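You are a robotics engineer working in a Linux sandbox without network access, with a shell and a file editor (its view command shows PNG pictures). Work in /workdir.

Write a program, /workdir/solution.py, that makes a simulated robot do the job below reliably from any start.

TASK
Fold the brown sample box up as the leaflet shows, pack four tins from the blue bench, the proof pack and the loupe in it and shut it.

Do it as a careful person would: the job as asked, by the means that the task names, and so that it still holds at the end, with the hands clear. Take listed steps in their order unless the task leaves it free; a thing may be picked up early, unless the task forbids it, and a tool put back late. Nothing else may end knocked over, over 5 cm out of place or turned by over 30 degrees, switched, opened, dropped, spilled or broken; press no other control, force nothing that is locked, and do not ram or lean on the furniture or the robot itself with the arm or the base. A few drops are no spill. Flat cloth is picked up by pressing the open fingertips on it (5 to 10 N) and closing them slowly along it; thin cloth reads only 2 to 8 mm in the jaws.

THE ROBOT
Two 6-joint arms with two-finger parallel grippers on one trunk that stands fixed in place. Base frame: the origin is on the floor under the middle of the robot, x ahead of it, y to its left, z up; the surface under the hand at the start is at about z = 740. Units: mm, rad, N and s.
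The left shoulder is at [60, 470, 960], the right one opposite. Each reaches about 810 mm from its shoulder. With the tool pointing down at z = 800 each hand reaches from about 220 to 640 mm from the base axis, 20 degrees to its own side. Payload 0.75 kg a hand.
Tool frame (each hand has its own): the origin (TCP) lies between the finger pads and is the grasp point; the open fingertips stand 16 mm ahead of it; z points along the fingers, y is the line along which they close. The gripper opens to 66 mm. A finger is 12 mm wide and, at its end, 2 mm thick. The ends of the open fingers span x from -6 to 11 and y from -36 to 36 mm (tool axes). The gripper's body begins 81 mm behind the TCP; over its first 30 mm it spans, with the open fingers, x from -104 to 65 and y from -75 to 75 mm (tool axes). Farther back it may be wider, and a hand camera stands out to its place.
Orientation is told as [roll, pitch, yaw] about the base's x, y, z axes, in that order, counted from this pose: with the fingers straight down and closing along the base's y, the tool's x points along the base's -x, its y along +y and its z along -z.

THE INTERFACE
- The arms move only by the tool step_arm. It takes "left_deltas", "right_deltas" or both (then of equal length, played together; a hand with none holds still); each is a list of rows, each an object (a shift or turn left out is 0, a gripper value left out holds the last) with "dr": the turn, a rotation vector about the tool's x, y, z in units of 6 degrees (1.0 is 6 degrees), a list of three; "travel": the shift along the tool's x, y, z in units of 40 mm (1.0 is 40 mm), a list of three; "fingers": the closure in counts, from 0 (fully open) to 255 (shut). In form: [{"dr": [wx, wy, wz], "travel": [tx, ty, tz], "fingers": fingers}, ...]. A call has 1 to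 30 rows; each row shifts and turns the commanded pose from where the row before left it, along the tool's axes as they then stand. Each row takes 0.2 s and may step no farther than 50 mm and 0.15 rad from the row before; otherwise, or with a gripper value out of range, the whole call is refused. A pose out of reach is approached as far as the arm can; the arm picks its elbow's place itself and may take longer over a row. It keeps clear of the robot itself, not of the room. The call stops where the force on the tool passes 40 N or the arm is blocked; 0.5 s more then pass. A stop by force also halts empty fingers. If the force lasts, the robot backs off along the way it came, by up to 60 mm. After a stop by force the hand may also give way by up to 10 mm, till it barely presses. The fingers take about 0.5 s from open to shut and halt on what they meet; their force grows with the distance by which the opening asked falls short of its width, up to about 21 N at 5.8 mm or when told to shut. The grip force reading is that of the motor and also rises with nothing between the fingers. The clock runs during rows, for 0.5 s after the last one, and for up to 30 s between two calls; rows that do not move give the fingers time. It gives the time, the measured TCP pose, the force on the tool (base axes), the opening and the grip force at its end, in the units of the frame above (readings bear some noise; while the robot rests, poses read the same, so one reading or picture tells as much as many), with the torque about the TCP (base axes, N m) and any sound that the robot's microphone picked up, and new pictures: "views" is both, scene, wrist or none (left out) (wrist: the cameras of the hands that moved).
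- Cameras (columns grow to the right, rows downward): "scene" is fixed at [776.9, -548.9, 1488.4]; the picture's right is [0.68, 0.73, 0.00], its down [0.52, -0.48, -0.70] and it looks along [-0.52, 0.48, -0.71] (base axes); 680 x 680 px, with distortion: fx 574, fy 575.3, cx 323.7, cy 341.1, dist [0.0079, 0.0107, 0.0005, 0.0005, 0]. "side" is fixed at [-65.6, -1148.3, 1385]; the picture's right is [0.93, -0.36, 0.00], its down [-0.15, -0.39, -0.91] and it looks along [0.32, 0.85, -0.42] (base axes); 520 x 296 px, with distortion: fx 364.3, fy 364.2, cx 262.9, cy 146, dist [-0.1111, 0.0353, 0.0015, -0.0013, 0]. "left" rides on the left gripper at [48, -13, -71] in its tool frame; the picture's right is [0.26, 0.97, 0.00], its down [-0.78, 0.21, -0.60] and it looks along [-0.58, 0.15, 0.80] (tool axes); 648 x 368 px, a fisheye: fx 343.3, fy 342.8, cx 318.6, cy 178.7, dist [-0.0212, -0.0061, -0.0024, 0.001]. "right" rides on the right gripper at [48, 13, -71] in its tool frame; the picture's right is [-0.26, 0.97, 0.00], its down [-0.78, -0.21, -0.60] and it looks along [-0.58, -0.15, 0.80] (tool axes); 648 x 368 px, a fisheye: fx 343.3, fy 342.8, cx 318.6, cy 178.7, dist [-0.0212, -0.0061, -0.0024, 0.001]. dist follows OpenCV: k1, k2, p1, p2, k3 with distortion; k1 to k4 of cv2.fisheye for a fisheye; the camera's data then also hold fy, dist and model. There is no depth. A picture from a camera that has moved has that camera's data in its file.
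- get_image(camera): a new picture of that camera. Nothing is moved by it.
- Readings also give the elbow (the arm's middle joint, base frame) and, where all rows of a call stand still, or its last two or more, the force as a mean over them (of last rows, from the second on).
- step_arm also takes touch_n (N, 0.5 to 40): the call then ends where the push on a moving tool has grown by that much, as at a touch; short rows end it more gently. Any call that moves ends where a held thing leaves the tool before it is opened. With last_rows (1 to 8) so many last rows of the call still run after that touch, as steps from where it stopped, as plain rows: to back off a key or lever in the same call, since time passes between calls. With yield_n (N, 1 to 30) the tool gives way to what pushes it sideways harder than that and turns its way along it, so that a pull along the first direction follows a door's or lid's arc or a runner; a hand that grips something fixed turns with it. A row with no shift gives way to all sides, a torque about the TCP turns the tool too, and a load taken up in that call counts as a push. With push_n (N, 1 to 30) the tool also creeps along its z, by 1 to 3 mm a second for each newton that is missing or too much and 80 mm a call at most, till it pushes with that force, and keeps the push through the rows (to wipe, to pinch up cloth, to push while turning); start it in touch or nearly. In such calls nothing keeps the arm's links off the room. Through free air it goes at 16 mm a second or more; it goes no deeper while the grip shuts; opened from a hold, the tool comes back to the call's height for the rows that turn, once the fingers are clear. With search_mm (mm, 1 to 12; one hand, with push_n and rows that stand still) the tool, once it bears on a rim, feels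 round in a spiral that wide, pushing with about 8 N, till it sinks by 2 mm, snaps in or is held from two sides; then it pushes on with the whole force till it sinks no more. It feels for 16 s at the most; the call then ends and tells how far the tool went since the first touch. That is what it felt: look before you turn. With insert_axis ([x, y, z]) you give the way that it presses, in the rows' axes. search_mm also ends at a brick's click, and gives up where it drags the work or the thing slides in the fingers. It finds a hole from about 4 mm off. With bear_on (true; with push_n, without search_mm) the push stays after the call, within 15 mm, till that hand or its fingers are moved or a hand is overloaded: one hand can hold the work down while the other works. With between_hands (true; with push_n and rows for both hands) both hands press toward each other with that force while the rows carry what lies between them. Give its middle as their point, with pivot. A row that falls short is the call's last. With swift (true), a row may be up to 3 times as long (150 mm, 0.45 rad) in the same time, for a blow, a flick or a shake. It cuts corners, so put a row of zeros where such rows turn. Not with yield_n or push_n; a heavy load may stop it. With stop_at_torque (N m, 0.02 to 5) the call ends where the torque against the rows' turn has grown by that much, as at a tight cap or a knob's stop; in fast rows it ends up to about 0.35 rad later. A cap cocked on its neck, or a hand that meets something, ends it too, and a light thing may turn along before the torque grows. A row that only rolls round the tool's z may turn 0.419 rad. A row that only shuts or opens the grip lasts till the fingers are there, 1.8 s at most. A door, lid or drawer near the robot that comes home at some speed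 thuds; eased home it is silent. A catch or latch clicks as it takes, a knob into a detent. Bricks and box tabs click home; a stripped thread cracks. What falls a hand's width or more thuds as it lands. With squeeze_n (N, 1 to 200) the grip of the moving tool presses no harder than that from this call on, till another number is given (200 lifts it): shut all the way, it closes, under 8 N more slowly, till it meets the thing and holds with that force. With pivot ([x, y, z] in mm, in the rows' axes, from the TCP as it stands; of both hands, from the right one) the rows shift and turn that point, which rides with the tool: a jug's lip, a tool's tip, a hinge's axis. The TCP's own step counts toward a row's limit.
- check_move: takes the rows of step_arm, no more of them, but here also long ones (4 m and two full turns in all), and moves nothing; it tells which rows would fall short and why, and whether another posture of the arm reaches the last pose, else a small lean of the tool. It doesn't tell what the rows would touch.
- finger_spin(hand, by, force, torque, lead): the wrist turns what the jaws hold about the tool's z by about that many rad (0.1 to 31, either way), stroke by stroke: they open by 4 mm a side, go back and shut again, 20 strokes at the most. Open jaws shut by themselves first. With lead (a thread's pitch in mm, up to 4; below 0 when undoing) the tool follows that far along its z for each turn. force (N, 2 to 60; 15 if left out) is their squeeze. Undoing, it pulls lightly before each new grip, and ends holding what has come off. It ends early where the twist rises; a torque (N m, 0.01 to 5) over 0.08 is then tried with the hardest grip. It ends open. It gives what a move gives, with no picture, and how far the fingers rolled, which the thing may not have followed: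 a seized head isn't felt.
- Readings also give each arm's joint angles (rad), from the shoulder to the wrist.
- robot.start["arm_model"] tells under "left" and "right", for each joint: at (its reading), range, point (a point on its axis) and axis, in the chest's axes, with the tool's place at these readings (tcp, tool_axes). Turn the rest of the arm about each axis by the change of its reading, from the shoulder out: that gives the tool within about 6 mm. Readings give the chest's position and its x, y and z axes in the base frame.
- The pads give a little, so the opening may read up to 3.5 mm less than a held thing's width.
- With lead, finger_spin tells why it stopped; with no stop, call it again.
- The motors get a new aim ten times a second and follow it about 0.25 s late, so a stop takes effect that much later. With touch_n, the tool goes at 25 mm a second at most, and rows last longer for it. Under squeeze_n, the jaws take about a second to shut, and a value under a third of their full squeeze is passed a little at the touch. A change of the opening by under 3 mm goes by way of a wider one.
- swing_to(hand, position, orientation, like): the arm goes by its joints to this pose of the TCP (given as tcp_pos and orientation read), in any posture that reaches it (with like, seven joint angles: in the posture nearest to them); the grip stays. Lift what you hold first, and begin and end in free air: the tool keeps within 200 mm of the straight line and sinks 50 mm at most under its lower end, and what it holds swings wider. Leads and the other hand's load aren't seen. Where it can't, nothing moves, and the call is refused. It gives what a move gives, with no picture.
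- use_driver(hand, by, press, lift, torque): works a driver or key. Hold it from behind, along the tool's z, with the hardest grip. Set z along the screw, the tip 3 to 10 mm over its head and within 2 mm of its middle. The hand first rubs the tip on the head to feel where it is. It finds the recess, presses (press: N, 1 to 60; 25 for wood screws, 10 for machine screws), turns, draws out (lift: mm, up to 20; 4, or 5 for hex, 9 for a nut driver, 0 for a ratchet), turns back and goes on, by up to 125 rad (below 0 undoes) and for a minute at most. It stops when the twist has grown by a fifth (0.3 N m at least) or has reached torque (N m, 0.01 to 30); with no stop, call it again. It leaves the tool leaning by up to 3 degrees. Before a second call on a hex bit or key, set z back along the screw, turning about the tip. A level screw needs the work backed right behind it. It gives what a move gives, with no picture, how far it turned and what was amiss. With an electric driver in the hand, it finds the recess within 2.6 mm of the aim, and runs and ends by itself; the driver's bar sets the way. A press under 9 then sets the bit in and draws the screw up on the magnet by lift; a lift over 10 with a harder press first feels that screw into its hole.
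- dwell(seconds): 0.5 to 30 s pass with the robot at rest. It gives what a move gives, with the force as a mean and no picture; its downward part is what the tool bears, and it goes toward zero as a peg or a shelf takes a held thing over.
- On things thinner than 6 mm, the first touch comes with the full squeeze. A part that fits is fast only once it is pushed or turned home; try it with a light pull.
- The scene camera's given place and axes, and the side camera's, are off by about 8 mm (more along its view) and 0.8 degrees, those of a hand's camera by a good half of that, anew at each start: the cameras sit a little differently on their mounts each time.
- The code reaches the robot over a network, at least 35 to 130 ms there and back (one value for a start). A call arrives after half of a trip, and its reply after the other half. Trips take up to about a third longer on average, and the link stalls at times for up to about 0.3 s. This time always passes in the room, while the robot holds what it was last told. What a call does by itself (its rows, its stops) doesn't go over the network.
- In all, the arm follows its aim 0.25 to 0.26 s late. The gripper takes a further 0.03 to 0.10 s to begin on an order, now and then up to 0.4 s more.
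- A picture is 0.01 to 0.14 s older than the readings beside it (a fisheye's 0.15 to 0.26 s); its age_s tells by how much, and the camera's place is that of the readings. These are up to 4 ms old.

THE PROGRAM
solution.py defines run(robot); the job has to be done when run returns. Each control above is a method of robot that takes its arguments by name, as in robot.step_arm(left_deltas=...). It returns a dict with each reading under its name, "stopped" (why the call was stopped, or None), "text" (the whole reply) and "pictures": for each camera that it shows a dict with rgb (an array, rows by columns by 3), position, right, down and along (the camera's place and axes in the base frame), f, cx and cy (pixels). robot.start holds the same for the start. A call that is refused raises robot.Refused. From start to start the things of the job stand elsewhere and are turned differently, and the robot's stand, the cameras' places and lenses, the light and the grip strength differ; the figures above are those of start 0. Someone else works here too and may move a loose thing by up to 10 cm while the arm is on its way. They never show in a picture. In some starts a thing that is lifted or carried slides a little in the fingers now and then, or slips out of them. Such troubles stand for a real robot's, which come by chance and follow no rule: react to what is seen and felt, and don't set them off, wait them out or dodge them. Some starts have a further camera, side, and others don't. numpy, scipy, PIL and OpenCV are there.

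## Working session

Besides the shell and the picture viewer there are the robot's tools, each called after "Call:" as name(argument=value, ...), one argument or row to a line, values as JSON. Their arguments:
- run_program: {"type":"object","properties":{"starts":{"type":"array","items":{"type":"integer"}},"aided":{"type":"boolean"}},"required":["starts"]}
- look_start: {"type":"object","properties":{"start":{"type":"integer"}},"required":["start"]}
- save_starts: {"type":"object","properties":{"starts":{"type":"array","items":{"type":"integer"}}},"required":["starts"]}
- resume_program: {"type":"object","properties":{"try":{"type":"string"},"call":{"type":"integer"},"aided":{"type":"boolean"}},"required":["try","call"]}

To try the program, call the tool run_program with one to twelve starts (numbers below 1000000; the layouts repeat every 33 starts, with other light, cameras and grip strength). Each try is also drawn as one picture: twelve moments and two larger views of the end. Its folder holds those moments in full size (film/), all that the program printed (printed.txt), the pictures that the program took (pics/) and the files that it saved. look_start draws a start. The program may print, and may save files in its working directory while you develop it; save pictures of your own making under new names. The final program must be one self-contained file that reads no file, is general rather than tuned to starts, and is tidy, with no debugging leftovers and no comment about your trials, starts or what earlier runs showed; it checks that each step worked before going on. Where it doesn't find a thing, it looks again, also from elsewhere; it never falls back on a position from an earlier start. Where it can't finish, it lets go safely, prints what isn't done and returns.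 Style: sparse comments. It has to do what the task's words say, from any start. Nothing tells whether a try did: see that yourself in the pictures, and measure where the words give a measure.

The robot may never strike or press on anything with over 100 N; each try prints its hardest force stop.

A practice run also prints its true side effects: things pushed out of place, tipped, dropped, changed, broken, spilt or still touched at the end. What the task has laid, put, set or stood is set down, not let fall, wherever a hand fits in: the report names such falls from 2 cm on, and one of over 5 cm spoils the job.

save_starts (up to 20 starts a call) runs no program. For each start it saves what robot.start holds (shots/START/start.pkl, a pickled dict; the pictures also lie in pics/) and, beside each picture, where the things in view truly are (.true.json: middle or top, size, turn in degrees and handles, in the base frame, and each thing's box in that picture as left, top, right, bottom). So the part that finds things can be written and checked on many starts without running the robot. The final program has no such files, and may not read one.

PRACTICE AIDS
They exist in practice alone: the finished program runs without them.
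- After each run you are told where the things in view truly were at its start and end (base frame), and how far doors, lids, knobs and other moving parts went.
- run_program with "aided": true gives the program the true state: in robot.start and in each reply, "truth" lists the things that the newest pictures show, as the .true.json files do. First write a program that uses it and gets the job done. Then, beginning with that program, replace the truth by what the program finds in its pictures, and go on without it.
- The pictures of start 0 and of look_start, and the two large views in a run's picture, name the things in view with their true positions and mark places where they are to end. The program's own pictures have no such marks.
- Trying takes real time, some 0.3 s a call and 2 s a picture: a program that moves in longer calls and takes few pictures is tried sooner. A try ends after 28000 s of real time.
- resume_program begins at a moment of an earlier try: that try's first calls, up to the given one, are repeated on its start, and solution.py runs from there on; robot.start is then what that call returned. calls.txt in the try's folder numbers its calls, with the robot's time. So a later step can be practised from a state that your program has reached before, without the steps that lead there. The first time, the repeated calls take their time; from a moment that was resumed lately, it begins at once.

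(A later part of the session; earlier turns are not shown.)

```bash
cd /workdir && sed -n 1,440p src/job.py
```

```text
# Camera stations: x, distance to the hand's own side, height, then heading, tilt and lean in degrees.
LOOKOUT = (360, 290, 235, -105, 10, 0)
PEEK = (290, 30, 190, 0, -15, 0)
OVER_BLANK = [(330, 200, 290, 0, -20, 0), (330, 60, 190, -10, -5, 10), (290, 70, 100, 10, 0, 0),
              (380, 40, 140, -20, -10, 25), (380, 110, 110, -45, -10, 0), (400, 100, 150, -90, -10, 0),
              (440, 140, 110, -130, 0, 0), (400, 220, 120, -90, 15, 0), (400, 260, 130, -60, -15, -15)]
OVER_THINGS = [(420, 330, 260, 0, -12, 0), (300, 380, 280, 0, -25, 0)]
ELSEWHERE = [(330, 200, 290, 0, -20, 0), (430, 220, 270, -10, -5, 0), (400, 470, 260, -25, -10, 0),
             (330, 380, 250, -90, -25, 0)]
WHOLE_BENCH = (190, 780, -580, 620)

WORK_X, WORK_Y = 368.0, (-10.0, 4.0)
WALL_TOP = np.array([0, -EAR, 48.2])
SLOTS = np.array([(u, v) for u in (-56, 0, 56) for v in (-25, 29)])
SIDES = {-1: 'near', 1: 'far'}
OTHER = {'left': 'right', 'right': 'left'}
TRIES = 5


def station(hand, spot):
    x, y, z, heading, tilt, lean = spot
    s = -SIGN[hand]
    return np.array([x, s * y, BENCH + z]), pointing(rot(Z * np.radians(s * heading)) @ X, tilt, Y * s, lean)


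def raised(degrees, flat=Y, up=Z):
    return flat * np.cos(np.radians(degrees)) + up * np.sin(np.radians(degrees))


def backed(pose, distance):
    return pose[0] - pose[1][:, 2] * distance, pose[1]


def lifted(pose, distance):
    return pose[0] + Z * distance, pose[1]


def on_ear(hand, s, tilt, degrees, place, height=0.0, lean=0.0):
    """The jaws across the ear next to that hand, on a side that is so many degrees up."""
    point = [s * SIDE, -98 * SIGN[hand], CARD / 2 + height] + 22.3 * raised(degrees - 3.6, s * X)
    return Box(place).pose(point, pointing(Y * SIGN[hand], tilt, s * X, lean - degrees), TIP + X * 6 * np.sign(tilt))


def on_lid(back, lid, along, u=0.0):
    return np.array([u, END, CARD / 2]) + WALL * raised(back) + along * raised(back + lid)


class Worker:
    """What is known of the bench, and the moves that all steps share. Points are given in the box's frame."""

    def __init__(self, robot):
        self.rig = Rig(robot)
        self.arms = self.rig.arms
        self.cameras, self.box, self.bench, self.fixtures, self.work = {}, None, None, None, None
        self.things, self.packed, self.holds, self.turns = [], [], {}, list(HANDS)

    def at(self, point, R, tip=TIP):
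        return self.box.pose(point, R, tip)

    def guide(self, hand, R, tip=TIP):
        def go(*points, push=None, **options):
            if push is not None:
                self.arms[hand].want = self.box.frame[1] @ (np.zeros(3) + push)
            self.rig.move(hand, *[self.at(point, R, tip) for point in points], **options)
        return go

    def jaw_pose(self, u, v, z, lean, opening, side=1):
        return self.at([u, v, z], pointing(X, 0, Y, lean), TIP + Y * side * opening / 2)

    def jaws(self, hand, keys, u=0.0, side=1, step=5.0, hold=0):
        """Lead the fingertip on one side through keys of (v, z, lean, opening)."""
        path, openings = [self.arms[hand].goal], [self.arms[hand].asked]
        for key in keys:
            leg = line(path[-1], self.jaw_pose(u, *key, side), step, 0.08)
            path += leg
            openings += list(np.linspace(openings[-1], key[3], len(leg) + 1)[1:])
        self.rig.follow({hand: path[1:]}, openings[1:], hold)

    def clamp(self, hand, thinnest, thickest, what):
        self.rig.move(hand, opening=0, hold=3)
        if self.arms[hand].opening > thickest:
            self.rig.move(hand, hold=2)
        require(thinnest <= self.arms[hand].opening <= thickest, f'{what} is not in the jaws')

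    def pin(self, hand, point, force=17, opening=OPEN, tilt=48, lean=0):
        if self.holds.get(hand) == (*point, opening):
            return
        self.let_go(hand)
        point, R, tip = np.array(point), pointing(Y * SIGN[hand], tilt, X, lean), TIP + X * 5.5
        self.rig.fly({hand: self.at([*point[:2], 80], R, tip)}, opening=opening)
        go = self.guide(hand, R, tip)
        go(point + Z * 8, step=12)
        self.rig.settle(hand)
        go(point, step=4)
        self.rig.press(**{hand: -Z * force})
        self.holds[hand] = (*point, opening)

    def grab(self, hand, point, R, thickness=CARD):
        """Clamp a standing wall from above."""
        if self.holds.get(hand) == (*point, 0):
            return
        self.let_go(hand)
        self.rig.fly({hand: self.at([*point[:2], 80], R)}, opening=38)
        self.rig.move(hand, self.at(point, R), step=12)
        self.rig.settle(hand)
        self.clamp(hand, thickness / 3, thickness + 4, 'the wall')
        self.holds[hand] = (*point, 0)

    def grab_front(self):
        self.grab('right', (0, -EAR, 15), pointing(X), 3 * CARD)

    def grab_side(self, hand, tilt=12):
        self.grab(hand, (-SIDE - 2, -35 * SIGN[hand], 27), pointing(Y * SIGN[hand], tilt))

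    def tip_box(self, hand, hinge, axis, degrees):
        """Turn the box that this hand holds about an axis on the bench."""
        (p, R), centre = self.arms[hand].goal, self.box.point(hinge)
        turns = [rot(self.box.frame[1] @ axis * angle) for angle in np.radians(np.linspace(0, degrees, 6)[1:])]
        self.rig.move(hand, *[(centre + turn @ (p - centre), turn @ R) for turn in turns], step=10, hold=2)

    def stand_by(self, hand):
        self.let_go(hand)
        self.rig.fly({hand: station(hand, LOOKOUT)})

    def let_go(self, *hands):
        for hand in set(hands) & set(self.holds):
            self.rig.press(**{hand: 0})
            if self.holds.pop(hand)[-1] == 0:
                self.rig.move(hand, opening=38, hold=2)
            pose = self.arms[hand].goal
            self.rig.move(hand, lifted(pose, BENCH + 100 - pose[0][2]))

    def retreat(self):
        """Draw both hands out of whatever they are in, the way the fingers point."""
        self.holds = {}
        for hand, arm in self.arms.items():
            arm.rest()
        for hand, arm in self.arms.items():
            self.rig.move(hand, opening=min(OPEN, arm.opening + 14), hold=2, squeeze_n=200)
            if arm.goal[0][2] < BENCH + 200:
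                home = unit((shoulder(hand) - arm.goal[0]) * [1, 1, 0])
                p, R = backed(arm.goal, 60)
                up = max(0, BENCH + 200 - p[2])
                self.rig.move(hand, (p + home * 5, R), (p + home * (5 + up / 5) + Z * up, R), step=15)
            self.rig.fly({hand: station(hand, LOOKOUT)}, opening=OPEN)
            self.rig.anchor(hand)

    def view(self, name):
        return View(self.cameras[name], self.rig.reply['pictures'][name], self.arms.get(name))

    def look(self, hands, spot, scene=True):
        self.let_go(*hands)
        self.rig.fly({hand: station(hand, spot) for hand in hands}, opening=OPEN, hold=2,
                     views='both' if scene else 'wrist')
        return [self.view(name) for name in [*hands] + ['scene'] * scene]

    def locate(self, hands=HANDS, creases=None, spot=LOOKOUT):
        """Find the box anew, with the angles of the creases named as (likely, lowest, highest)."""
        box, views, before = self.box, self.look(hands, spot), self.box.place.value.copy()
        fits = []
        for anywhere in (False, True):
            box.lay(before)
            for name, angles in (creases or {}).items():
                box.expect(name, angles[0], 6)
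            if anywhere:
                search(box, views, before[2] + np.radians(np.arange(-45, 46, 3)))
                search(box, views, box.place.value[2] + np.radians(np.arange(-6, 7, 3)))
            match(box, views, (20, 12))
            for name, angles in [*(creases or {}).items()] * (1 + anywhere):
                seek(box, views, name, *angles)
            match(box, views, (12, 6, 3))
            fits.append((misfit(box, views) + 0.02 * anywhere, box.place, copy.deepcopy(box.folds)))
            if fits[0][0] < 0.04:
                break
        error, box.place, box.folds = min(fits, key=lambda fit: fit[0])
        if error > 0.3:
            box.lay(before)
            require(spot != ELSEWHERE[0], 'the box is not in sight')
            return self.locate(HANDS, creases, ELSEWHERE[0])
        return views

    def survey(self):
        """Find the flat blank, learn from it how cameras and arms are off, and map the bench."""
        self.cameras = {hand: Camera(arm.joints) for hand, arm in self.arms.items()} | {'scene': Camera()}
        views = self.look(HANDS, OVER_THINGS[1])
        first = views[-1]
        for hand in HANDS:
            for spot in OVER_BLANK + OVER_THINGS[:1]:
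                views += self.look([hand], spot, scene=False)
        views += self.look(HANDS, LOOKOUT)
        require(not has_moved(first, views[-1]), 'the blank was moved meanwhile')
        self.box = calibrate(views)
        for arm in self.arms.values():
            arm.rest()
        require(misfit(self.box, views) < 0.15, 'the flat blank is not in sight')
        self.bench = Bench(overlay(views, MAP)[1])
        self.things = self.loose(views)
        if self.missing(self.things):
            self.scan()
        self.bench.find_fixtures(self.box, self.things)
        self.fixtures = Room(self.bench, None, [])
        middle = self.box.point([0, 70, 0])[1] - 70
        self.work = np.array([WORK_X, np.clip(middle, *WORK_Y), 0.0])

    def missing(self, things=()):
        have = [thing.kind for thing in [*things, *self.packed]]
        return [kind for kind, count in WANTED.items() for _ in range(count - have.count(kind))]

    def inside(self, points):
        centre, turn = self.box.frame
        return (np.abs((points[..., :2] - centre[:2]) @ turn[:2, :2]) < [SIDE - 8, END - 8]).all(-1)

    def loose(self, views):
        things = []
        for thing in find_things(views, WHOLE_BENCH):
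            if self.bench.inland[cells(thing.xy)] > 0 and thing.kind in self.missing(things) and not self.inside(thing.xy):
                things.append(thing)
        return things

    def scan(self):
        views = []
        for spots in (OVER_THINGS + ELSEWHERE[:1], ELSEWHERE[1:]):
            for spot in spots:
                views += self.look(HANDS, spot, scene=spot == spots[1])
            self.things = self.loose(views)
            if not self.missing(self.things):
                break


class Carrier(Worker):
    def room(self, without):
        return Room(self.bench, self.box, [thing for thing in self.things + self.packed if thing is not without])

    def hand_for(self, thing):
        return 'left' if thing.xy[1] > 0 else 'right'

    def grips(self, thing, room):
        """Tool axes that could take the thing up, the best first."""
        hand, options = self.hand_for(thing), []
        radial = np.arctan2(*(thing.xy - shoulder(hand)[:2])[::-1])
        headings = radial + np.radians(np.arange(-100, 101, 10))
        for heading in (thing.yaw, thing.yaw + np.pi) if thing.kind == 'proof pack' else headings:
            for tilt in (0, 12, 24, 34, -12, -24):
                R = pointing(rot(Z * heading) @ X, tilt)
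                if all(reachable(hand, holding(thing.xy, lift, R)) for lift in (0, 60)):
                    gap = room.around(np.r_[thing.xy, BENCH] + bulk(R, OPEN))
                    options.append((min(gap, 16) - 0.12 * abs(tilt) - abs(wrap(heading - radial / 2)), R))
        require(options, f'the {thing.kind} is out of reach')
        return [R for _, R in sorted(options, key=lambda option: -option[0])]

    def aloft(self, hand, pose):
        p, R = backed(pose, 170)
        home = unit((shoulder(hand) - p) * [1, 1, 0])
        return next(((p + home * d, R) for d in range(0, 90, 15) if reachable(hand, (p + home * d, R))), (p, R))

    def pick(self, thing, R):
        hand = self.hand_for(thing)
        self.rig.fly({hand: self.aloft(hand, holding(thing.xy, 0, R))}, opening=OPEN)
        self.rig.move(hand, backed(holding(thing.xy, 0, R), 65), hold=2, views='wrist')
        (x, y), view = thing.xy, self.view(hand)
        found = [other for other in find_things([view], (x - 70, x + 70, y - 70, y + 70))
                 if other.kind == thing.kind and np.linalg.norm(other.xy - thing.xy) < 12]
        if found:
            R = rot(Z * wrap(2 * (found[0].yaw - thing.yaw)) / 2) @ R
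            thing.xy, thing.yaw = found[0].xy, found[0].yaw
        else:
            edges = overlay([view], grid(x - 18, x + 18, y - 18, y + 18, 1.5, BENCH + THING_HEIGHT))[1]
            require(np.abs(edges).mean() > 0.15, f'the {thing.kind} is gone from its place')
        pose = holding(thing.xy, 0, R)
        self.rig.move(hand, backed(pose, 26))
        self.rig.settle(hand)
        self.rig.move(hand, pose, step=9)
        require(self.arms[hand].pose[0][2] < pose[0][2] + 7, f'a finger came down on the {thing.kind}')
        self.clamp(hand, WIDTH[thing.kind] - 5, WIDTH[thing.kind] + 2, f'the {thing.kind}')
        return R

    def bring(self, thing, R, route, end):
        """Carry the thing along a route and set it down at a pose, or back where it was if that fails."""
        hand = self.hand_for(thing)
        arm, width = self.arms[hand], WIDTH[thing.kind]

        def set_down(pose):
            self.rig.move(hand, lifted(pose, 12), step=12, carrying=True)
            self.rig.settle(hand)
            self.rig.move(hand, pose, step=5, hold=1, carrying=True)
            require(arm.opening > width - 8, f'the {thing.kind} slipped out')
            require(arm.pose[0][2] < pose[0][2] + 9, f'the {thing.kind} came down on something')
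            self.rig.move(hand, opening=width + 7, hold=3)
            self.rig.move(hand, lifted(pose, 24), lifted(pose, 55), step=12)
            self.rig.move(hand, self.aloft(hand, pose))

        poses = [holding(xy, lift, R) for xy, lift in [(thing.xy, route[0][1])] + route[1:]]
        try:
            self.rig.move(hand, poses[0], step=12, carrying=True)
            self.rig.move(hand, *poses[1:], lifted(end, poses[-1][0][2] - end[0][2]), carrying=True)
            set_down(end)
        except Trouble:
            self.rig.wait(0.5)
            if arm.asked == 0 and arm.opening > width - 8:
                arm.rest()
                nearest = np.argmin([np.linalg.norm((pose[0] - arm.goal[0])[:2]) for pose in poses])
                self.rig.move(hand, lifted(arm.goal, poses[nearest][0][2] - arm.goal[0][2]), *poses[nearest::-1])
                set_down(holding(thing.xy, 0, R))
            raise

    def clear(self, zone):
        """Put the things that lie in a zone of the map aside."""
        away = distance_to(zone)
        for thing in sorted(self.things, key=lambda thing: -away[cells(thing.xy)]):
            if not (zone & thing.covers(MAP)).any():
                continue
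            hand, room, radius = self.hand_for(thing), self.room(thing), RADIUS[thing.kind]
            free = (away > radius + 6) & (self.bench.inland > radius + 8)
            for gap, R in itertools.product((24, 8), self.grips(thing, room)[:12:3]):
                ends = room.fits(bulk(R, OPEN), 8, (free & (room.gaps[0] > radius + gap))[cells(NODES)])
                route = room.route(hand, thing, R, ends)
                if route:
                    break
            require(route, f'there is no room to put the {thing.kind} aside')
            R = self.pick(thing, R)
            self.bring(thing, R, route, holding(route[-1][0], -0.8, R))
            thing.xy = route[-1][0]

    def berth(self, thing, R, room, over):
        """The pose at which the thing and the opened fingers have the most room in the box."""
        hand, options = self.hand_for(thing), []
        spots = grid(-60, 61, -37, 42, 4, 0).reshape(-1, 3)
        liking = (-0.2 * np.linalg.norm(spots[:, None, :2] - SLOTS, axis=-1).min(1)
                  - 3 * (spots[:, 1] * SIGN[hand] > 0) + (np.abs(spots[:, 0]) < 20))
        spots = self.box.point(spots)
        square = self.box.place.value[2] - np.arctan2(R[1, 1], R[0, 1])
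        for turn in wrap(square + np.radians(np.arange(0, 360, 90 if thing.kind == 'proof pack' else 15))):
            turned = rot(Z * turn) @ R
            gaps = room.around(spots[:, None] + Z * CARD + bulk(turned, WIDTH[thing.kind] + 7, thing))
            scores = np.minimum(gaps, 8) - 6 * (gaps < 1) + liking - 0.6 * abs(turn)
            options += [(scores[i], holding(spots[i, :2], CARD - 0.8, turned)) for i in np.argsort(-scores)[:12]]
        for _, pose in sorted(options, key=lambda option: -option[0]):
            way = line(holding(over, OVER_WALL, R), lifted(pose, OVER_WALL))
            if all(reachable(hand, each) for each in way):
                return pose
        raise Trouble(f'there is no room in the box for the {thing.kind}')

    def count_packed(self, hand):
        views = self.locate([hand], {'back': (self.box['back'], 0, 100)}, PEEK)
        x, y = self.box.place.value[:2]
        self.packed = []
        for thing in find_things(views, (x - 130, x + 130, y - 120, y + 120), floor=CARD):
            if self.inside(thing.xy) and thing.kind in self.missing():
                self.packed.append(thing)

    def pack(self, count):
        if len(self.packed) >= count:
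            return
        wanted = [thing for thing in self.things if thing.kind in self.missing()]
        require(wanted, 'not found: ' + ', '.join(self.missing()))
        thing = min(wanted, key=lambda thing: (thing.kind != 'proof pack', self.hand_for(thing) == 'left',
                                               np.linalg.norm(thing.xy - self.work[:2])))
        hand, room = self.hand_for(thing), self.room(thing)
        self.stand_by(OTHER[hand])
        ends = np.linalg.norm(NODES - self.box.point([0, -20 * SIGN[hand], 0]), axis=-1) < 22
        for R in self.grips(thing, room):
            route = reachable(hand, holding(NODES[ends].mean(0)[:2], OVER_WALL, R)) and room.route(
                hand, thing, R, ends, OVER_WALL * self.inside(NODES))
            if route:
                break
        require(route, f'there is no way to the box for the {thing.kind}')
        planned = self.berth(thing, R, room, route[-1][0])
        self.bring(thing, self.pick(thing, R), route, planned)
        self.things.remove(thing)
        self.count_packed(hand)
        require(len(self.packed) >= count, f'the {thing.kind} is not seen in the box')


class Folder(Carrier):
    def within_reach(self, hand, poses, gap=8):
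        return all(reachable(hand, (p, R)) and self.fixtures.around(p + hand_points(50) @ R.T) > gap for p, R in poses)

    def near_place(self):
        """The near side needs bench under it and room from the robot's stand, a far ear room from the leaflet."""
        for turn in (0, 7, 14):
            place = np.array([max(405 - 1.6 * turn, self.bench.edge + 130), self.work[1], np.radians(turn)])
            if any(self.within_reach(hand, [on_ear(hand, 1, 18, 0, place)], 14) for hand in HANDS):
                break
        return place

    def lies_at(self, place, slack=1):
        return (np.abs(self.box.place.value - place) / slack < [8, 12, 0.06]).all()

    def make_room(self):
        near, zone = self.near_place(), np.zeros(MAP.shape[:2], bool)
        for place in [*np.linspace(self.box.place.value, near, 8), *np.linspace(near, self.work, 4)[1:]]:
            zone |= card_height(Box(place)) > 0
        for place, patch in ((near, (-160, -140, -115, -15)), (self.work, (140, 160, -115, -15)),
                             (self.work, (-22, 22, -220, -175)), (self.work, (-15, 15, 310, 335))):
            zone[cells(Box(place).point(grid(*patch, 2, 0)))] = True
        self.clear(distance_to(zone) < 12)

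    def ear_hold(self, goal):
        """A hand, its poses on an ear, as much of the way to a goal as they allow, and whether it can swing up there."""
        start = self.box.place.value
        ends = map(np.array, itertools.product(*np.c_[goal, (start + goal) / 2, start, self.work]))
        holds = [(s > 0 and 0 < tilt < 20 and goal[2] * SIGN[hand] <= 0, hand, s, tilt)
                 for s in (1, -1) for tilt in (13, 18, 26, 35, -10) for hand in self.turns]
        for end in sorted(ends, key=lambda end: np.abs(end - goal) @ [1, 2, 100]):
            way = np.linspace(start, end, 7)
            for swings, hand, s, tilt in sorted(holds, key=lambda hold: not hold[0]):
                pose = partial(on_ear, hand, s, tilt, self.box[SIDES[s] + ' side'])
                borne = self.bench.inland[cells(self.box.point([s * SIDE, -98 * SIGN[hand], 0]))] > 8
                if borne and self.within_reach(hand, [pose(start, 60), *map(pose, way)]):
                    return hand, pose, way, swings and np.allclose(end, goal)
        raise Trouble('no ear of the blank is within reach')

    def hold_down(self, hand):
        """Pin the blank as near its middle as this hand reaches."""
        R = pointing(Y * SIGN[hand], 48)
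        points = [(0, -v * SIGN[hand], CARD) for v in (20, 45, 70, 105, 155)]
        self.pin(hand, next((p for p in points if reachable(hand, self.at(p, R))), points[-1]))

    def pinch_ear(self, hand, pose):
        """Close across the ear's width, pressing, so that the inner fingertip sinks into the slit beside it."""
        arm = self.arms[hand]
        self.hold_down(OTHER[hand])
        self.rig.fly({hand: pose(60, 2)}, opening=54)
        for lean in (2, 3, 1, 2.5):
            self.rig.move(hand, pose(10, lean), step=12, opening=54, hold=1)
            self.rig.settle(hand)
            arm.want = -3 * Z
            self.rig.move(hand, pose(2, lean), step=4, hold=1)
            self.rig.move(hand, opening=0, hold=10, squeeze_n=7.5)
            arm.want = -5 * Z
            self.rig.move(hand, pose(1, 0), step=1, hold=2)
            self.rig.move(hand, hold=3, squeeze_n=200)
            self.rig.press(**{hand: 0})
            if 33 < arm.opening < 41:
                return
            self.rig.move(hand, pose(20, lean), step=4, opening=arm.opening + 4)
        self.turns.reverse()
        raise Trouble('the ear is not in the jaws')
```

```bash
cd /workdir && sed -n 440,880p src/job.py
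```

```text
        raise Trouble('the ear is not in the jaws')

    def slide(self, goal):
        """Draw the flat blank towards a goal by an ear; once there, and held by a far ear, bend its near side."""
        hand, pose, way, swings = self.ear_hold(goal)
        self.let_go(hand)
        self.pinch_ear(hand, partial(pose, way[0]))
        self.stand_by(OTHER[hand])
        self.rig.move(hand, *[pose(place, 5, -3) for place in way], step=8, hold=1)
        self.box.lay(way[-1])
        bent = self.box['near side']
        if swings and bent <= 14 and self.arms[hand].opening > 33:
            self.bend_side(-1, hand)
            bent = 24
        self.rig.move(hand, pose(way[-1], 1), step=2)
        # The fingertip may be wedged in the slit, and would take the blank along.
        self.hold_down(OTHER[hand])
        self.rig.move(hand, opening=48, hold=2)
        self.rig.move(hand, pose(way[-1], 60), step=10)
        self.locate(HANDS, {'near side': (bent, 0, 48), 'far side': (self.box['far side'], 0, 24)})

    def bend_side(self, s, hand):
        """Hold a side flat on the bench while this hand swings the rest of the box up about their crease."""
        hinge = [s * SIDE, 0, CARD / 2], s * Y
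        self.pin(OTHER[hand], (s * 114, 55 * SIGN[hand], CARD), opening=10, tilt=25, lean=10 * s)
        self.tip_box(hand, *hinge, 50)
        self.rig.wait(2)
        self.tip_box(hand, *hinge, -25)
        self.let_go(OTHER[hand])
        self.tip_box(hand, *hinge, -25)

    def haul(self):
        """Bring the box within both hands' reach by its near side."""
        if not self.lies_at(self.work):
            self.stand_by('left')
            self.grab_side('right')
            (p, R), (centre, turn) = self.arms['right'].goal, self.box.frame
            way = np.linspace(self.box.place.value, self.work, 5)
            self.rig.move('right', *[Box(place).pose((p - centre) @ turn, turn.T @ R, 0 * TIP) for place in way],
                          step=8, hold=2)
            self.box.lay(self.work)
            self.locate()

    def raise_side(self, s):
        name, out = SIDES[s] + ' side', s * X
        if self.box[name] >= 76:
            return
        if s > 0:
            self.haul()
            if self.box[name] <= 14:
                self.let_go('left')
                self.grab_side('right', 32)
                self.bend_side(s, 'right')
                self.locate(HANDS, {name: (24, 0, 48)})
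                self.haul()
        else:
            for _ in range(4):
                if self.box[name] <= 14 or not self.lies_at(self.near_place(), 2):
                    self.slide(self.near_place())
        require(self.box[name] > 14, 'it lies flat again')
        crease, R = np.array([s * SIDE, -36, CARD / 2]), pointing(Y, 25, out, 10)

        def below(degrees):
            edge = crease + 43.3 * raised(degrees - 2, out)
            return edge + R[:, 2] * min(10.4, (4.5 - edge[2]) / R[2, 2])

        def arc(degrees):
            return crease + 35.3 * raised(degrees, out)

        self.pin('left', (0, 55, CARD), 18)
        first, tip = self.box[name], TIP + X * 6 - s * Y * OPEN / 2
        self.rig.fly({'right': self.at(below(first) + out * 9 + Z * 60, R, tip)}, opening=OPEN)
        go = self.guide('right', R, tip)
        go(below(first) + out * 9, step=10)
        self.rig.settle('right')
        go(below(first), step=4, push=-2 * out, hold=1)
        go(*map(below, np.linspace(first, 76, 7)), step=4, push=1.5 * Z - 4 * out)
        go(arc(85), arc(100), step=6, push=-3.5 * out)
        go(arc(120), arc(143), step=6, push=-2.5 * (out + Z), hold=1)
        go(push=-4 * out - 8.5 * Z, hold=4)
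        self.rig.wait(12)
        go(arc(110), arc(80), arc(70) + Z * 45, step=10, push=0)
        self.locate(['right'], {name: (85, 0, 100), SIDES[s] + ' front ear': (-4, -40, 8),
                                SIDES[s] + ' back ear': (-4, -40, 8)})
        require(self.box[name] >= 76, 'it does not stand')

    def fold_ear(self, su, sv):
        name = SIDES[su] + (' back ear' if sv > 0 else ' front ear')
        hand, top, seconds, enough = ('left', 155, 8, 65) if sv > 0 else ('right', 110, 0, 38)
        self.haul()
        self.let_go(hand)
        if sv > 0:
            self.pin('right', (0, -72, CARD))
        else:
            self.pin('left', (0, 68, CARD), opening=40)

        def pose(degrees, up=0):
            ear = raised(degrees, sv * Y, -su * X)
            tilt = np.interp(degrees, [90, 150], [15 * (su > 0), -8]) * (sv > 0)
            R = axes_of(-raised(tilt, Z, ear), np.cross(ear, Z) * su)
            return self.at([su * SIDE, sv * EAR, 27 + up] + ear * 42, R)

        first, rest = max(self.box[name], min(self.box[name] + 22, 14)), 0.56 * top
        self.rig.fly({hand: pose(first, 50)}, opening=OPEN)
        self.rig.move(hand, pose(first), step=15)
        self.clamp(hand, 1, 5, 'the ear')
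        self.rig.move(hand, *map(pose, np.linspace(first, top, 10)[1:]), hold=1)
        self.rig.wait(seconds)
        held = self.arms[hand].opening >= 1
        self.rig.move(hand, *map(pose, np.linspace(top, rest, 5)[1:]))
        self.rig.move(hand, opening=25, hold=1)
        self.rig.move(hand, pose(rest, 50))
        self.locate([hand], {name: (rest if held else 0, -40, 96)})
        require(self.box[name] >= enough, 'it does not stay in')

    def front_creases(self, front, top, inner):
        return {'front': (front, 0, 96), 'top': (top, 0, 96), 'inner': (inner, 0, 96)}

    def raise_front(self):
        """Stand the front wall up, and break the crease at its top between the fingers."""
        def below(degrees, off=0, up=0):
            lean = np.interp(degrees, [10, 74], [45, 10])
            _, v, z = [0, -END - off, CARD / 2 + up] + 92.3 * raised(degrees, -Y) + 18 * raised(lean - 90)
            return v, z, -lean, OPEN

        if self.box['top'] > 38:
            return
        self.haul()
        self.let_go('right')
        first = max(self.box['front'] - 14, 10)
        if self.box['front'] < 14:
            self.grab_side('left')
            self.tip_box('left', SIDE * X, Y, 14)
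        self.rig.fly({'right': self.jaw_pose(0, *below(first, 32, 60), -1)}, opening=OPEN)
        self.jaws('right', [below(first, 32, 8)], side=-1, step=12)
        self.rig.settle('right')
        self.jaws('right', [below(first, 0, 1)], side=-1)
        if self.box['front'] < 14:
            self.tip_box('left', SIDE * X, Y, -14)
        self.pin('left', (0, 68, CARD), opening=40)
        self.arms['right'].want = 2 * Y + Z
        self.jaws('right', map(below, np.linspace(first, 74, 7)[1:]), side=-1, step=6)
        self.arms['right'].want = 1.5 * Y
        self.jaws('right', [(-84.4, 85.6, -10, OPEN)], side=-1, step=6, hold=1)
        self.jaws('right', [(-85, 60, -5, 40), (-85, 42, 0, 10)], side=-1, hold=1)

        def under_crease(degrees, lean, opening=10):
            _, v, z = [0, -END, CARD / 2] + 40 * raised(degrees, -Y) + CARD / 2 * raised(degrees + 90, -Y)
            return v, z, lean, opening

        self.arms['right'].want = -2 * (Y + Z)
        self.jaws('right', [under_crease(70, 10), under_crease(45, 20), under_crease(15, 30)])
        self.rig.wait(5)
        self.arms['right'].want = np.zeros(3)
        self.jaws('right', [under_crease(17, 28, 14), under_crease(45, 10, 14)])
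        self.jaws('right', [(-95, 70, 5, 30), (-95, 105, 0, 30)], step=10)
        self.locate(['right'], self.front_creases(35, 49, 0))
        require(self.box['front'] > 15 and self.box['top'] > 25, 'it does not stand')

    def roll_inner_wall(self):
        """One finger turns the inner wall over and down; the other then meets the front wall from outside."""
        def behind(front, off=0):
            _, v, z = [0, -END - off, CARD / 2] + 45.4 * raised(front, -Y) + 37 * raised(front + fold + 14 - off, -Y)
            return v, z, -15, OPEN

        arm, first, fold = self.arms['right'], self.box['front'], self.box['top'] + self.box['inner']
        self.pin('left', (0, 68, CARD), opening=40)
        self.rig.heard = ''
        self.rig.fly({'right': lifted(self.jaw_pose(0, *behind(first, 14)), 45)}, opening=OPEN)
        self.jaws('right', [behind(first, 14)], step=12)
        self.jaws('right', [*map(behind, np.linspace(first, max(first, 125 - fold), 5)),
                            (-53, 60, -15, OPEN), (-48, 53, -15, OPEN), (-46, 46, -15, OPEN)])
        keys = [(-44, 41, -11, 54), (-43, 36, -8, 43), (-47, 26, -4, 38), (-53, 16, 0, 31), (-55, 9, 0, 27)]
        for push in (4, 7, 10):
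            arm.want = -push * Z
            self.jaws('right', keys, step=3, hold=2)
            arm.want, self.arms['left'].want, keys = -2 * Z, -10 * Z, keys[-1:]
            self.jaws('right', [(-72, 9, 0, 11)], step=2.5)
            self.rig.move('right', opening=0, hold=3)
            if arm.opening < 11:
                break
        require(2 * CARD < arm.opening < 11, 'it does not close on the ears')
        self.rig.move('right', opening=16, hold=2)
        self.rig.press(right=0)
        for name in ('front', 'top', 'inner', 'near side', 'far side', 'near front ear', 'far front ear'):
            self.box.expect(name, 90, 2)

    def seat_tabs(self, u):
        """Press on the top of the double wall."""
        arm, top, go = self.arms['right'], WALL_TOP + [u, 1, 1], self.guide('right', pointing(Y))
        self.rig.fly({'right': self.at(top + Z * 25, pointing(Y))}, opening=0)
        go(top + Z * 7, step=8)
        self.rig.settle('right')
        go(top, step=4)
        for force in (6, 12, 20):
            go(push=-force * Z, hold=4)
            require(arm.pose[0][2] > arm.goal[0][2] - 6, 'the wall does not stand')
        self.rig.press(right=0)
        go(top + Z * 45)

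    def lock_front(self):
        self.haul()
        self.let_go('right')
        if self.box['front'] > 80:
            self.rig.fly({'right': self.at([0, -EAR, 80], pointing(X))}, opening=50)
        else:
            self.roll_inner_wall()
        # Pinched and pushed down, the inner wall takes its tabs off the slots' edges.
        go = self.guide('right', pointing(X))
        go([0, -EAR, 25], step=8, hold=1)
        go(opening=0, hold=5, squeeze_n=14)
        go(push=-24 * Z, hold=13)
        self.rig.press(right=0)
        go(opening=38, hold=2, squeeze_n=200)
        go([0, -EAR, 85], step=15)
        for u in (0, -50, 50):
            if u == 0 or self.rig.heard.count('click') < 2:
                self.seat_tabs(u)
        self.locate(['right'], self.front_creases(90, 90, 90))
        require('click' in self.rig.heard and self.box['front'] > 80, 'its tabs are not in their slots')

    def raise_back(self):
        """Tip the box towards its front, which lifts the lid's edge off the bench, and get a finger under it."""
        if self.box['back'] > 30:
            return
        self.haul()
        self.let_go('left')
        self.rig.fly({'left': self.jaw_pose(0, 335, 110, 45, OPEN)}, opening=OPEN)
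        self.grab_front()
        self.rig.press(right=-3 * Z)

        def swing(*keys, radius=205, step=12):
            self.jaws('left', [(*on_lid(angle, 0, radius - WALL)[1:], lean, min(OPEN, 36 + lean))
                               for angle, lean in keys], step=step)

        self.jaws('left', [(335, 30, 45, OPEN)], step=20)
        self.tip_box('right', -83 * Y, X, 15)
        self.jaws('left', [(295, 20, 45, OPEN)], step=8)
        self.tip_box('right', -83 * Y, X, -15)
        self.rig.press(right=-15 * Z)
        swing((15, 45), (30, 45), (45, 40), (60, 30), (80, 15), (100, 5))
        self.rig.wait(8)
        swing((75, 15), (55, 35), (42, 35), step=25)
        swing((44, 35), radius=270, step=25)
        self.box.expect('lid', 0, 3)
        self.box.expect('flap', 0, 5)
        self.locate(['left'], {'back': (43, 0, 96)})
        require(self.box['back'] > 30, 'it does not stand')

    def crease(self, name, pose, top, enough, away):
        """Take a panel of the raised lid in the left jaws, bend it well past square and let it spring back."""
        first, rest = max(self.box[name], 0), 0.57 * top
        self.rig.fly({'left': backed(pose(first), away)}, opening=OPEN)
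        self.rig.move('left', pose(first), step=15)
        self.clamp('left', 1, 5, 'it')
        self.rig.move('left', *map(pose, np.linspace(first, top, 10)[1:]), hold=1)
        self.rig.wait(6)
        held = self.arms['left'].opening >= 1
        self.rig.move('left', *map(pose, np.linspace(top, rest, 5)[1:]))
        self.rig.move('left', opening=35, hold=2)
        self.rig.move('left', backed(pose(rest), away))
        self.locate(['left'], {'back': (self.box['back'], 0, 96), name: (rest if held else 0, 0, 96)})
        require(self.box[name] > enough, 'it does not stay in')

    def fold_wing(self, s):
        name, back, lid = SIDES[s] + ' wing', self.box['back'], self.box['lid']

        def pose(degrees):
            wing = partial(raised, flat=s * X, up=raised(back + lid + 90))
            fingers = -raised(np.interp(degrees, [50, 135], [0, 28]), raised(back + lid), wing(degrees))
            return self.at(on_lid(back, lid, 104, s * WING) + 21 * wing(degrees), axes_of(fingers, -wing(degrees + 90)))

        if self.box[name] <= 55:
            self.grab_front()
            self.rig.press(right=-15 * Z)
            self.crease(name, pose, 138, 55, 110)

    def fold_flap(self):
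        start = self.box['back'] + 0.77 * self.box['lid']

        def pose(degrees):
            back = np.interp(degrees, [0, 130], [start, 15])
            point = on_lid(back, 0, LID) + 8 * raised(back + degrees)
            return self.at(point, pointing(X, 0, Y, 90 - back - degrees))

        if self.box['flap'] <= 58:
            self.pin('right', WALL_TOP + X * 10, 12)
            self.crease('flap', pose, 130, 58, 70)
        self.locate(['right'])
        self.haul()

    def corner(self, slope, lean, u, along, swing, dip, finger, lift=0.0, opening=OPEN):
        """One fingertip on the lid; the other lies 'swing' degrees round from its front and 'dip' degrees under it."""
        normal = raised(slope - 90)
        other = raised(-dip, raised(swing, raised(slope), X), normal)
        R = axes_of(other * (raised(lean) @ other) - raised(lean), -other * finger)
        point = on_lid(90, slope - 90, along, u) + (CARD / 2 + lift + 6 * abs(R[:, 0] @ normal)) * normal
        return self.at(point, R, TIP + Y * finger * opening / 2)

    def far_wing(self, slope, inset, along=95, swing=90, dip=20, lift=0):
        return self.corner(slope, np.interp(slope, [131, 153], [41, 50]), 31.5 - inset, along, swing, dip, 1, lift)

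    def near_wing(self, slope, inset, lift=2):
        return self.corner(slope, np.interp(slope, [131, 152], [85, 100]), inset - 31.5, 105, -90, 20, -1, lift)

    def tuck_wings(self, slope):
        """Swing the lid over, and lower it with both wings pressed in; the left hand stays on it."""
        def behind(slope, along=125):
            back = min(slope, 90)
            return *(on_lid(back, slope - back, along) - CARD / 2 * raised(slope + 90))[1:], 45, OPEN

        rig, left, right, far_wing, near_wing = self.rig, *self.arms.values(), self.far_wing, self.near_wing
        if slope < 95:
            self.haul()
            self.pin('right', WALL_TOP + X * 10, 12)
            rig.fly({'left': self.jaw_pose(-10, 300, 200, 20, OPEN)})
            self.jaws('left', [behind(max(slope - 5, 5), 190)], u=-10, step=25)
            self.jaws('left', [behind(max(slope - 5, 5)), behind(slope + 15)], u=-10, step=14)
            self.jaws('left', [behind(angle) for angle in np.linspace(slope + 30, 131, 6)], u=38, step=12)
            rig.move('left', far_wing(131, -7, 125, 0, -8), far_wing(131, -7, 120, 45, -8),
                     far_wing(131, -12, 110, 90, -8), far_wing(131, -12))
            self.holds.pop('right')
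            rig.press(right=0)
            rig.move('right', self.at([0, -120, 75], pointing(Y, 40)), self.at([-70, -120, 190], pointing(Y, 10)))
        else:
            rig.fly({'left': far_wing(131, -12, lift=70), 'right': self.at([-70, -120, 190], pointing(Y, 10))})
            rig.move('left', far_wing(131, -12), step=10)
        rig.move('right', near_wing(131, -12, 50))
        rig.move('right', near_wing(131, -12), step=10)
        left.want, right.want = -3 * X, 3 * X
        rig.together((far_wing(131, 4), near_wing(131, 4)), hold=1)
        rig.together(*[(far_wing(angle, 4), near_wing(angle, 4)) for angle in (138, 146, 153)])
        require(left.pose[0][2] < left.goal[0][2] + 9, 'a wing is caught on a side wall')
        left.want, right.want = np.zeros(3), np.zeros(3)
        rig.together((far_wing(153, -10), near_wing(153, -10)))
        rig.move('right', near_wing(153, -10, 60))

    def shut(self):
        def flap(slope, inset, lift=0, dip=22, opening=54):
            return self.corner(slope, slope - 80, -30, 104.5 - inset, 0, dip, -1, lift, opening)

        rig, left, right = self.rig, *self.arms.values()
        self.locate(HANDS, {'back': (self.box['back'], 0, 96), 'lid': (self.box['lid'], 0, 96)})
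        wings_out = self.box['back'] + self.box['lid'] < 137
        if wings_out:
            self.tuck_wings(self.box['back'] + 0.75 * self.box['lid'])
            self.locate(['right'], {'back': (90, 80, 96), 'lid': (62, 48, 72)})
        rig.fly({'right': flap(151, -22, 60)}, opening=54)
        rig.move('right', flap(151, -22, 20), step=10)
        rig.settle('right')
        rig.move('right', flap(155, -22), step=6)
        go = self.guide('left', pointing(Y, -40), TIP + X * 6)
        if wings_out:
            rig.move('left', self.far_wing(153, -10, lift=25), step=8)
            rig.move('left', backed(left.goal, 40))
            go([40, 90, 110], [0, 115, 70])
        else:
            rig.fly({'left': self.at([0, 120, 90], pointing(Y, -40))})
        go([-30, 100, 27], step=12)
        rig.settle('left')
        go([-30, 84, 27], step=4)

        left.want, right.want = -1.5 * Y, 1.5 * Y
        rig.move('right', flap(158, -18), flap(159, 5), step=5, hold=1)
        right.want = 1.5 * Y - 3 * Z
        rig.move('right', flap(166, 5), flap(171, 5), flap(173, 5, 0, 19), step=4, hold=1)
        require(right.pose[0][2] < right.goal[0][2] + 7, 'the flap is caught on the front wall')
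        right.want = -3 * Z
        rig.move('right', flap(175, 3, 0, 10, OPEN), flap(178, 3, 0, 0, OPEN), step=4, opening=OPEN)
        left.want = np.zeros(3)
        rig.move('right', flap(180, 3, 0, -10, OPEN), step=5)
        require(right.pose[0][2] < right.goal[0][2] + 10, 'the lid does not go down')
        rig.press(right=-8 * Z)
        rig.wait(10)
        rig.press(right=0)
        rig.together((self.at([0, 130, 80], pointing(Y, -40)), lifted(right.goal, 90)), step=20)
        rig.wait(3)
        for name in ('far wing', 'near wing', 'flap', 'far back ear', 'near back ear'):
            self.box.expect(name, 90, 1)
        self.locate(HANDS, {'lid': (90, 0, 96), 'back': (86, 72, 96)})
        require(self.box['back'] + self.box['lid'] > 175, 'the lid springs up again')

    def steps(self):
        yield 'find the blank and the things', self.survey, ()
        yield 'make room round the blank', self.make_room, None
        for s, side in SIDES.items():
            yield f'raise the {side} side', partial(self.raise_side, s), [side + ' side']
        for (sv, end), (su, side) in itertools.product(((1, 'back'), (-1, 'front')), SIDES.items()):
            yield f'fold the {side} {end} ear in', partial(self.fold_ear, su, sv), [f'{side} {end} ear']
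        yield 'raise the front wall', self.raise_front, ['front', 'top']
        yield 'roll the inner wall over', self.lock_front, ['front', 'top', 'inner']
        yield 'raise the back wall', self.raise_back, ['back']
        for s in (1, -1):
            yield f'fold the {SIDES[s]} wing in', partial(self.fold_wing, s), ['back', SIDES[s] + ' wing']
        yield 'fold the flap in', self.fold_flap, ['back', 'flap']
        total = sum(WANTED.values())
        for count in range(1, total + 1):
            yield f'pack thing {count} of {total}', partial(self.pack, count), None
        yield 'shut the lid', self.shut, ['back', 'lid']

    def look_again(self, creases):
        """After a mishap: the box with the creases that were being worked, or else the loose things."""
        self.retreat()
        if self.bench:
            self.locate(HANDS, {name: (self.box[name], 0, 96) for name in creases or ()})
        if creases is None:
            if self.box['front'] > 80:
                self.count_packed('right')
            self.scan()

    def insist(self, what, step, creases):
        for attempt in range(TRIES):
            try:
                if attempt:
                    self.look_again(creases)
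                step()
                return True
            except Trouble as trouble:
                print(f'Could not {what}: {trouble}')
        return False


def run(robot):
    folder = Folder(robot)
    steps = list(folder.steps())
    while steps and folder.insist(*steps[0]):
        steps.pop(0)
    if steps:
        try:
            folder.retreat()
        except Trouble as trouble:
            print(f'Could not draw the hands back: {trouble}')
        print('Not done: ' + '; '.join(step[0] for step in steps))
    else:
        print('The box is folded, packed and shut.')
```

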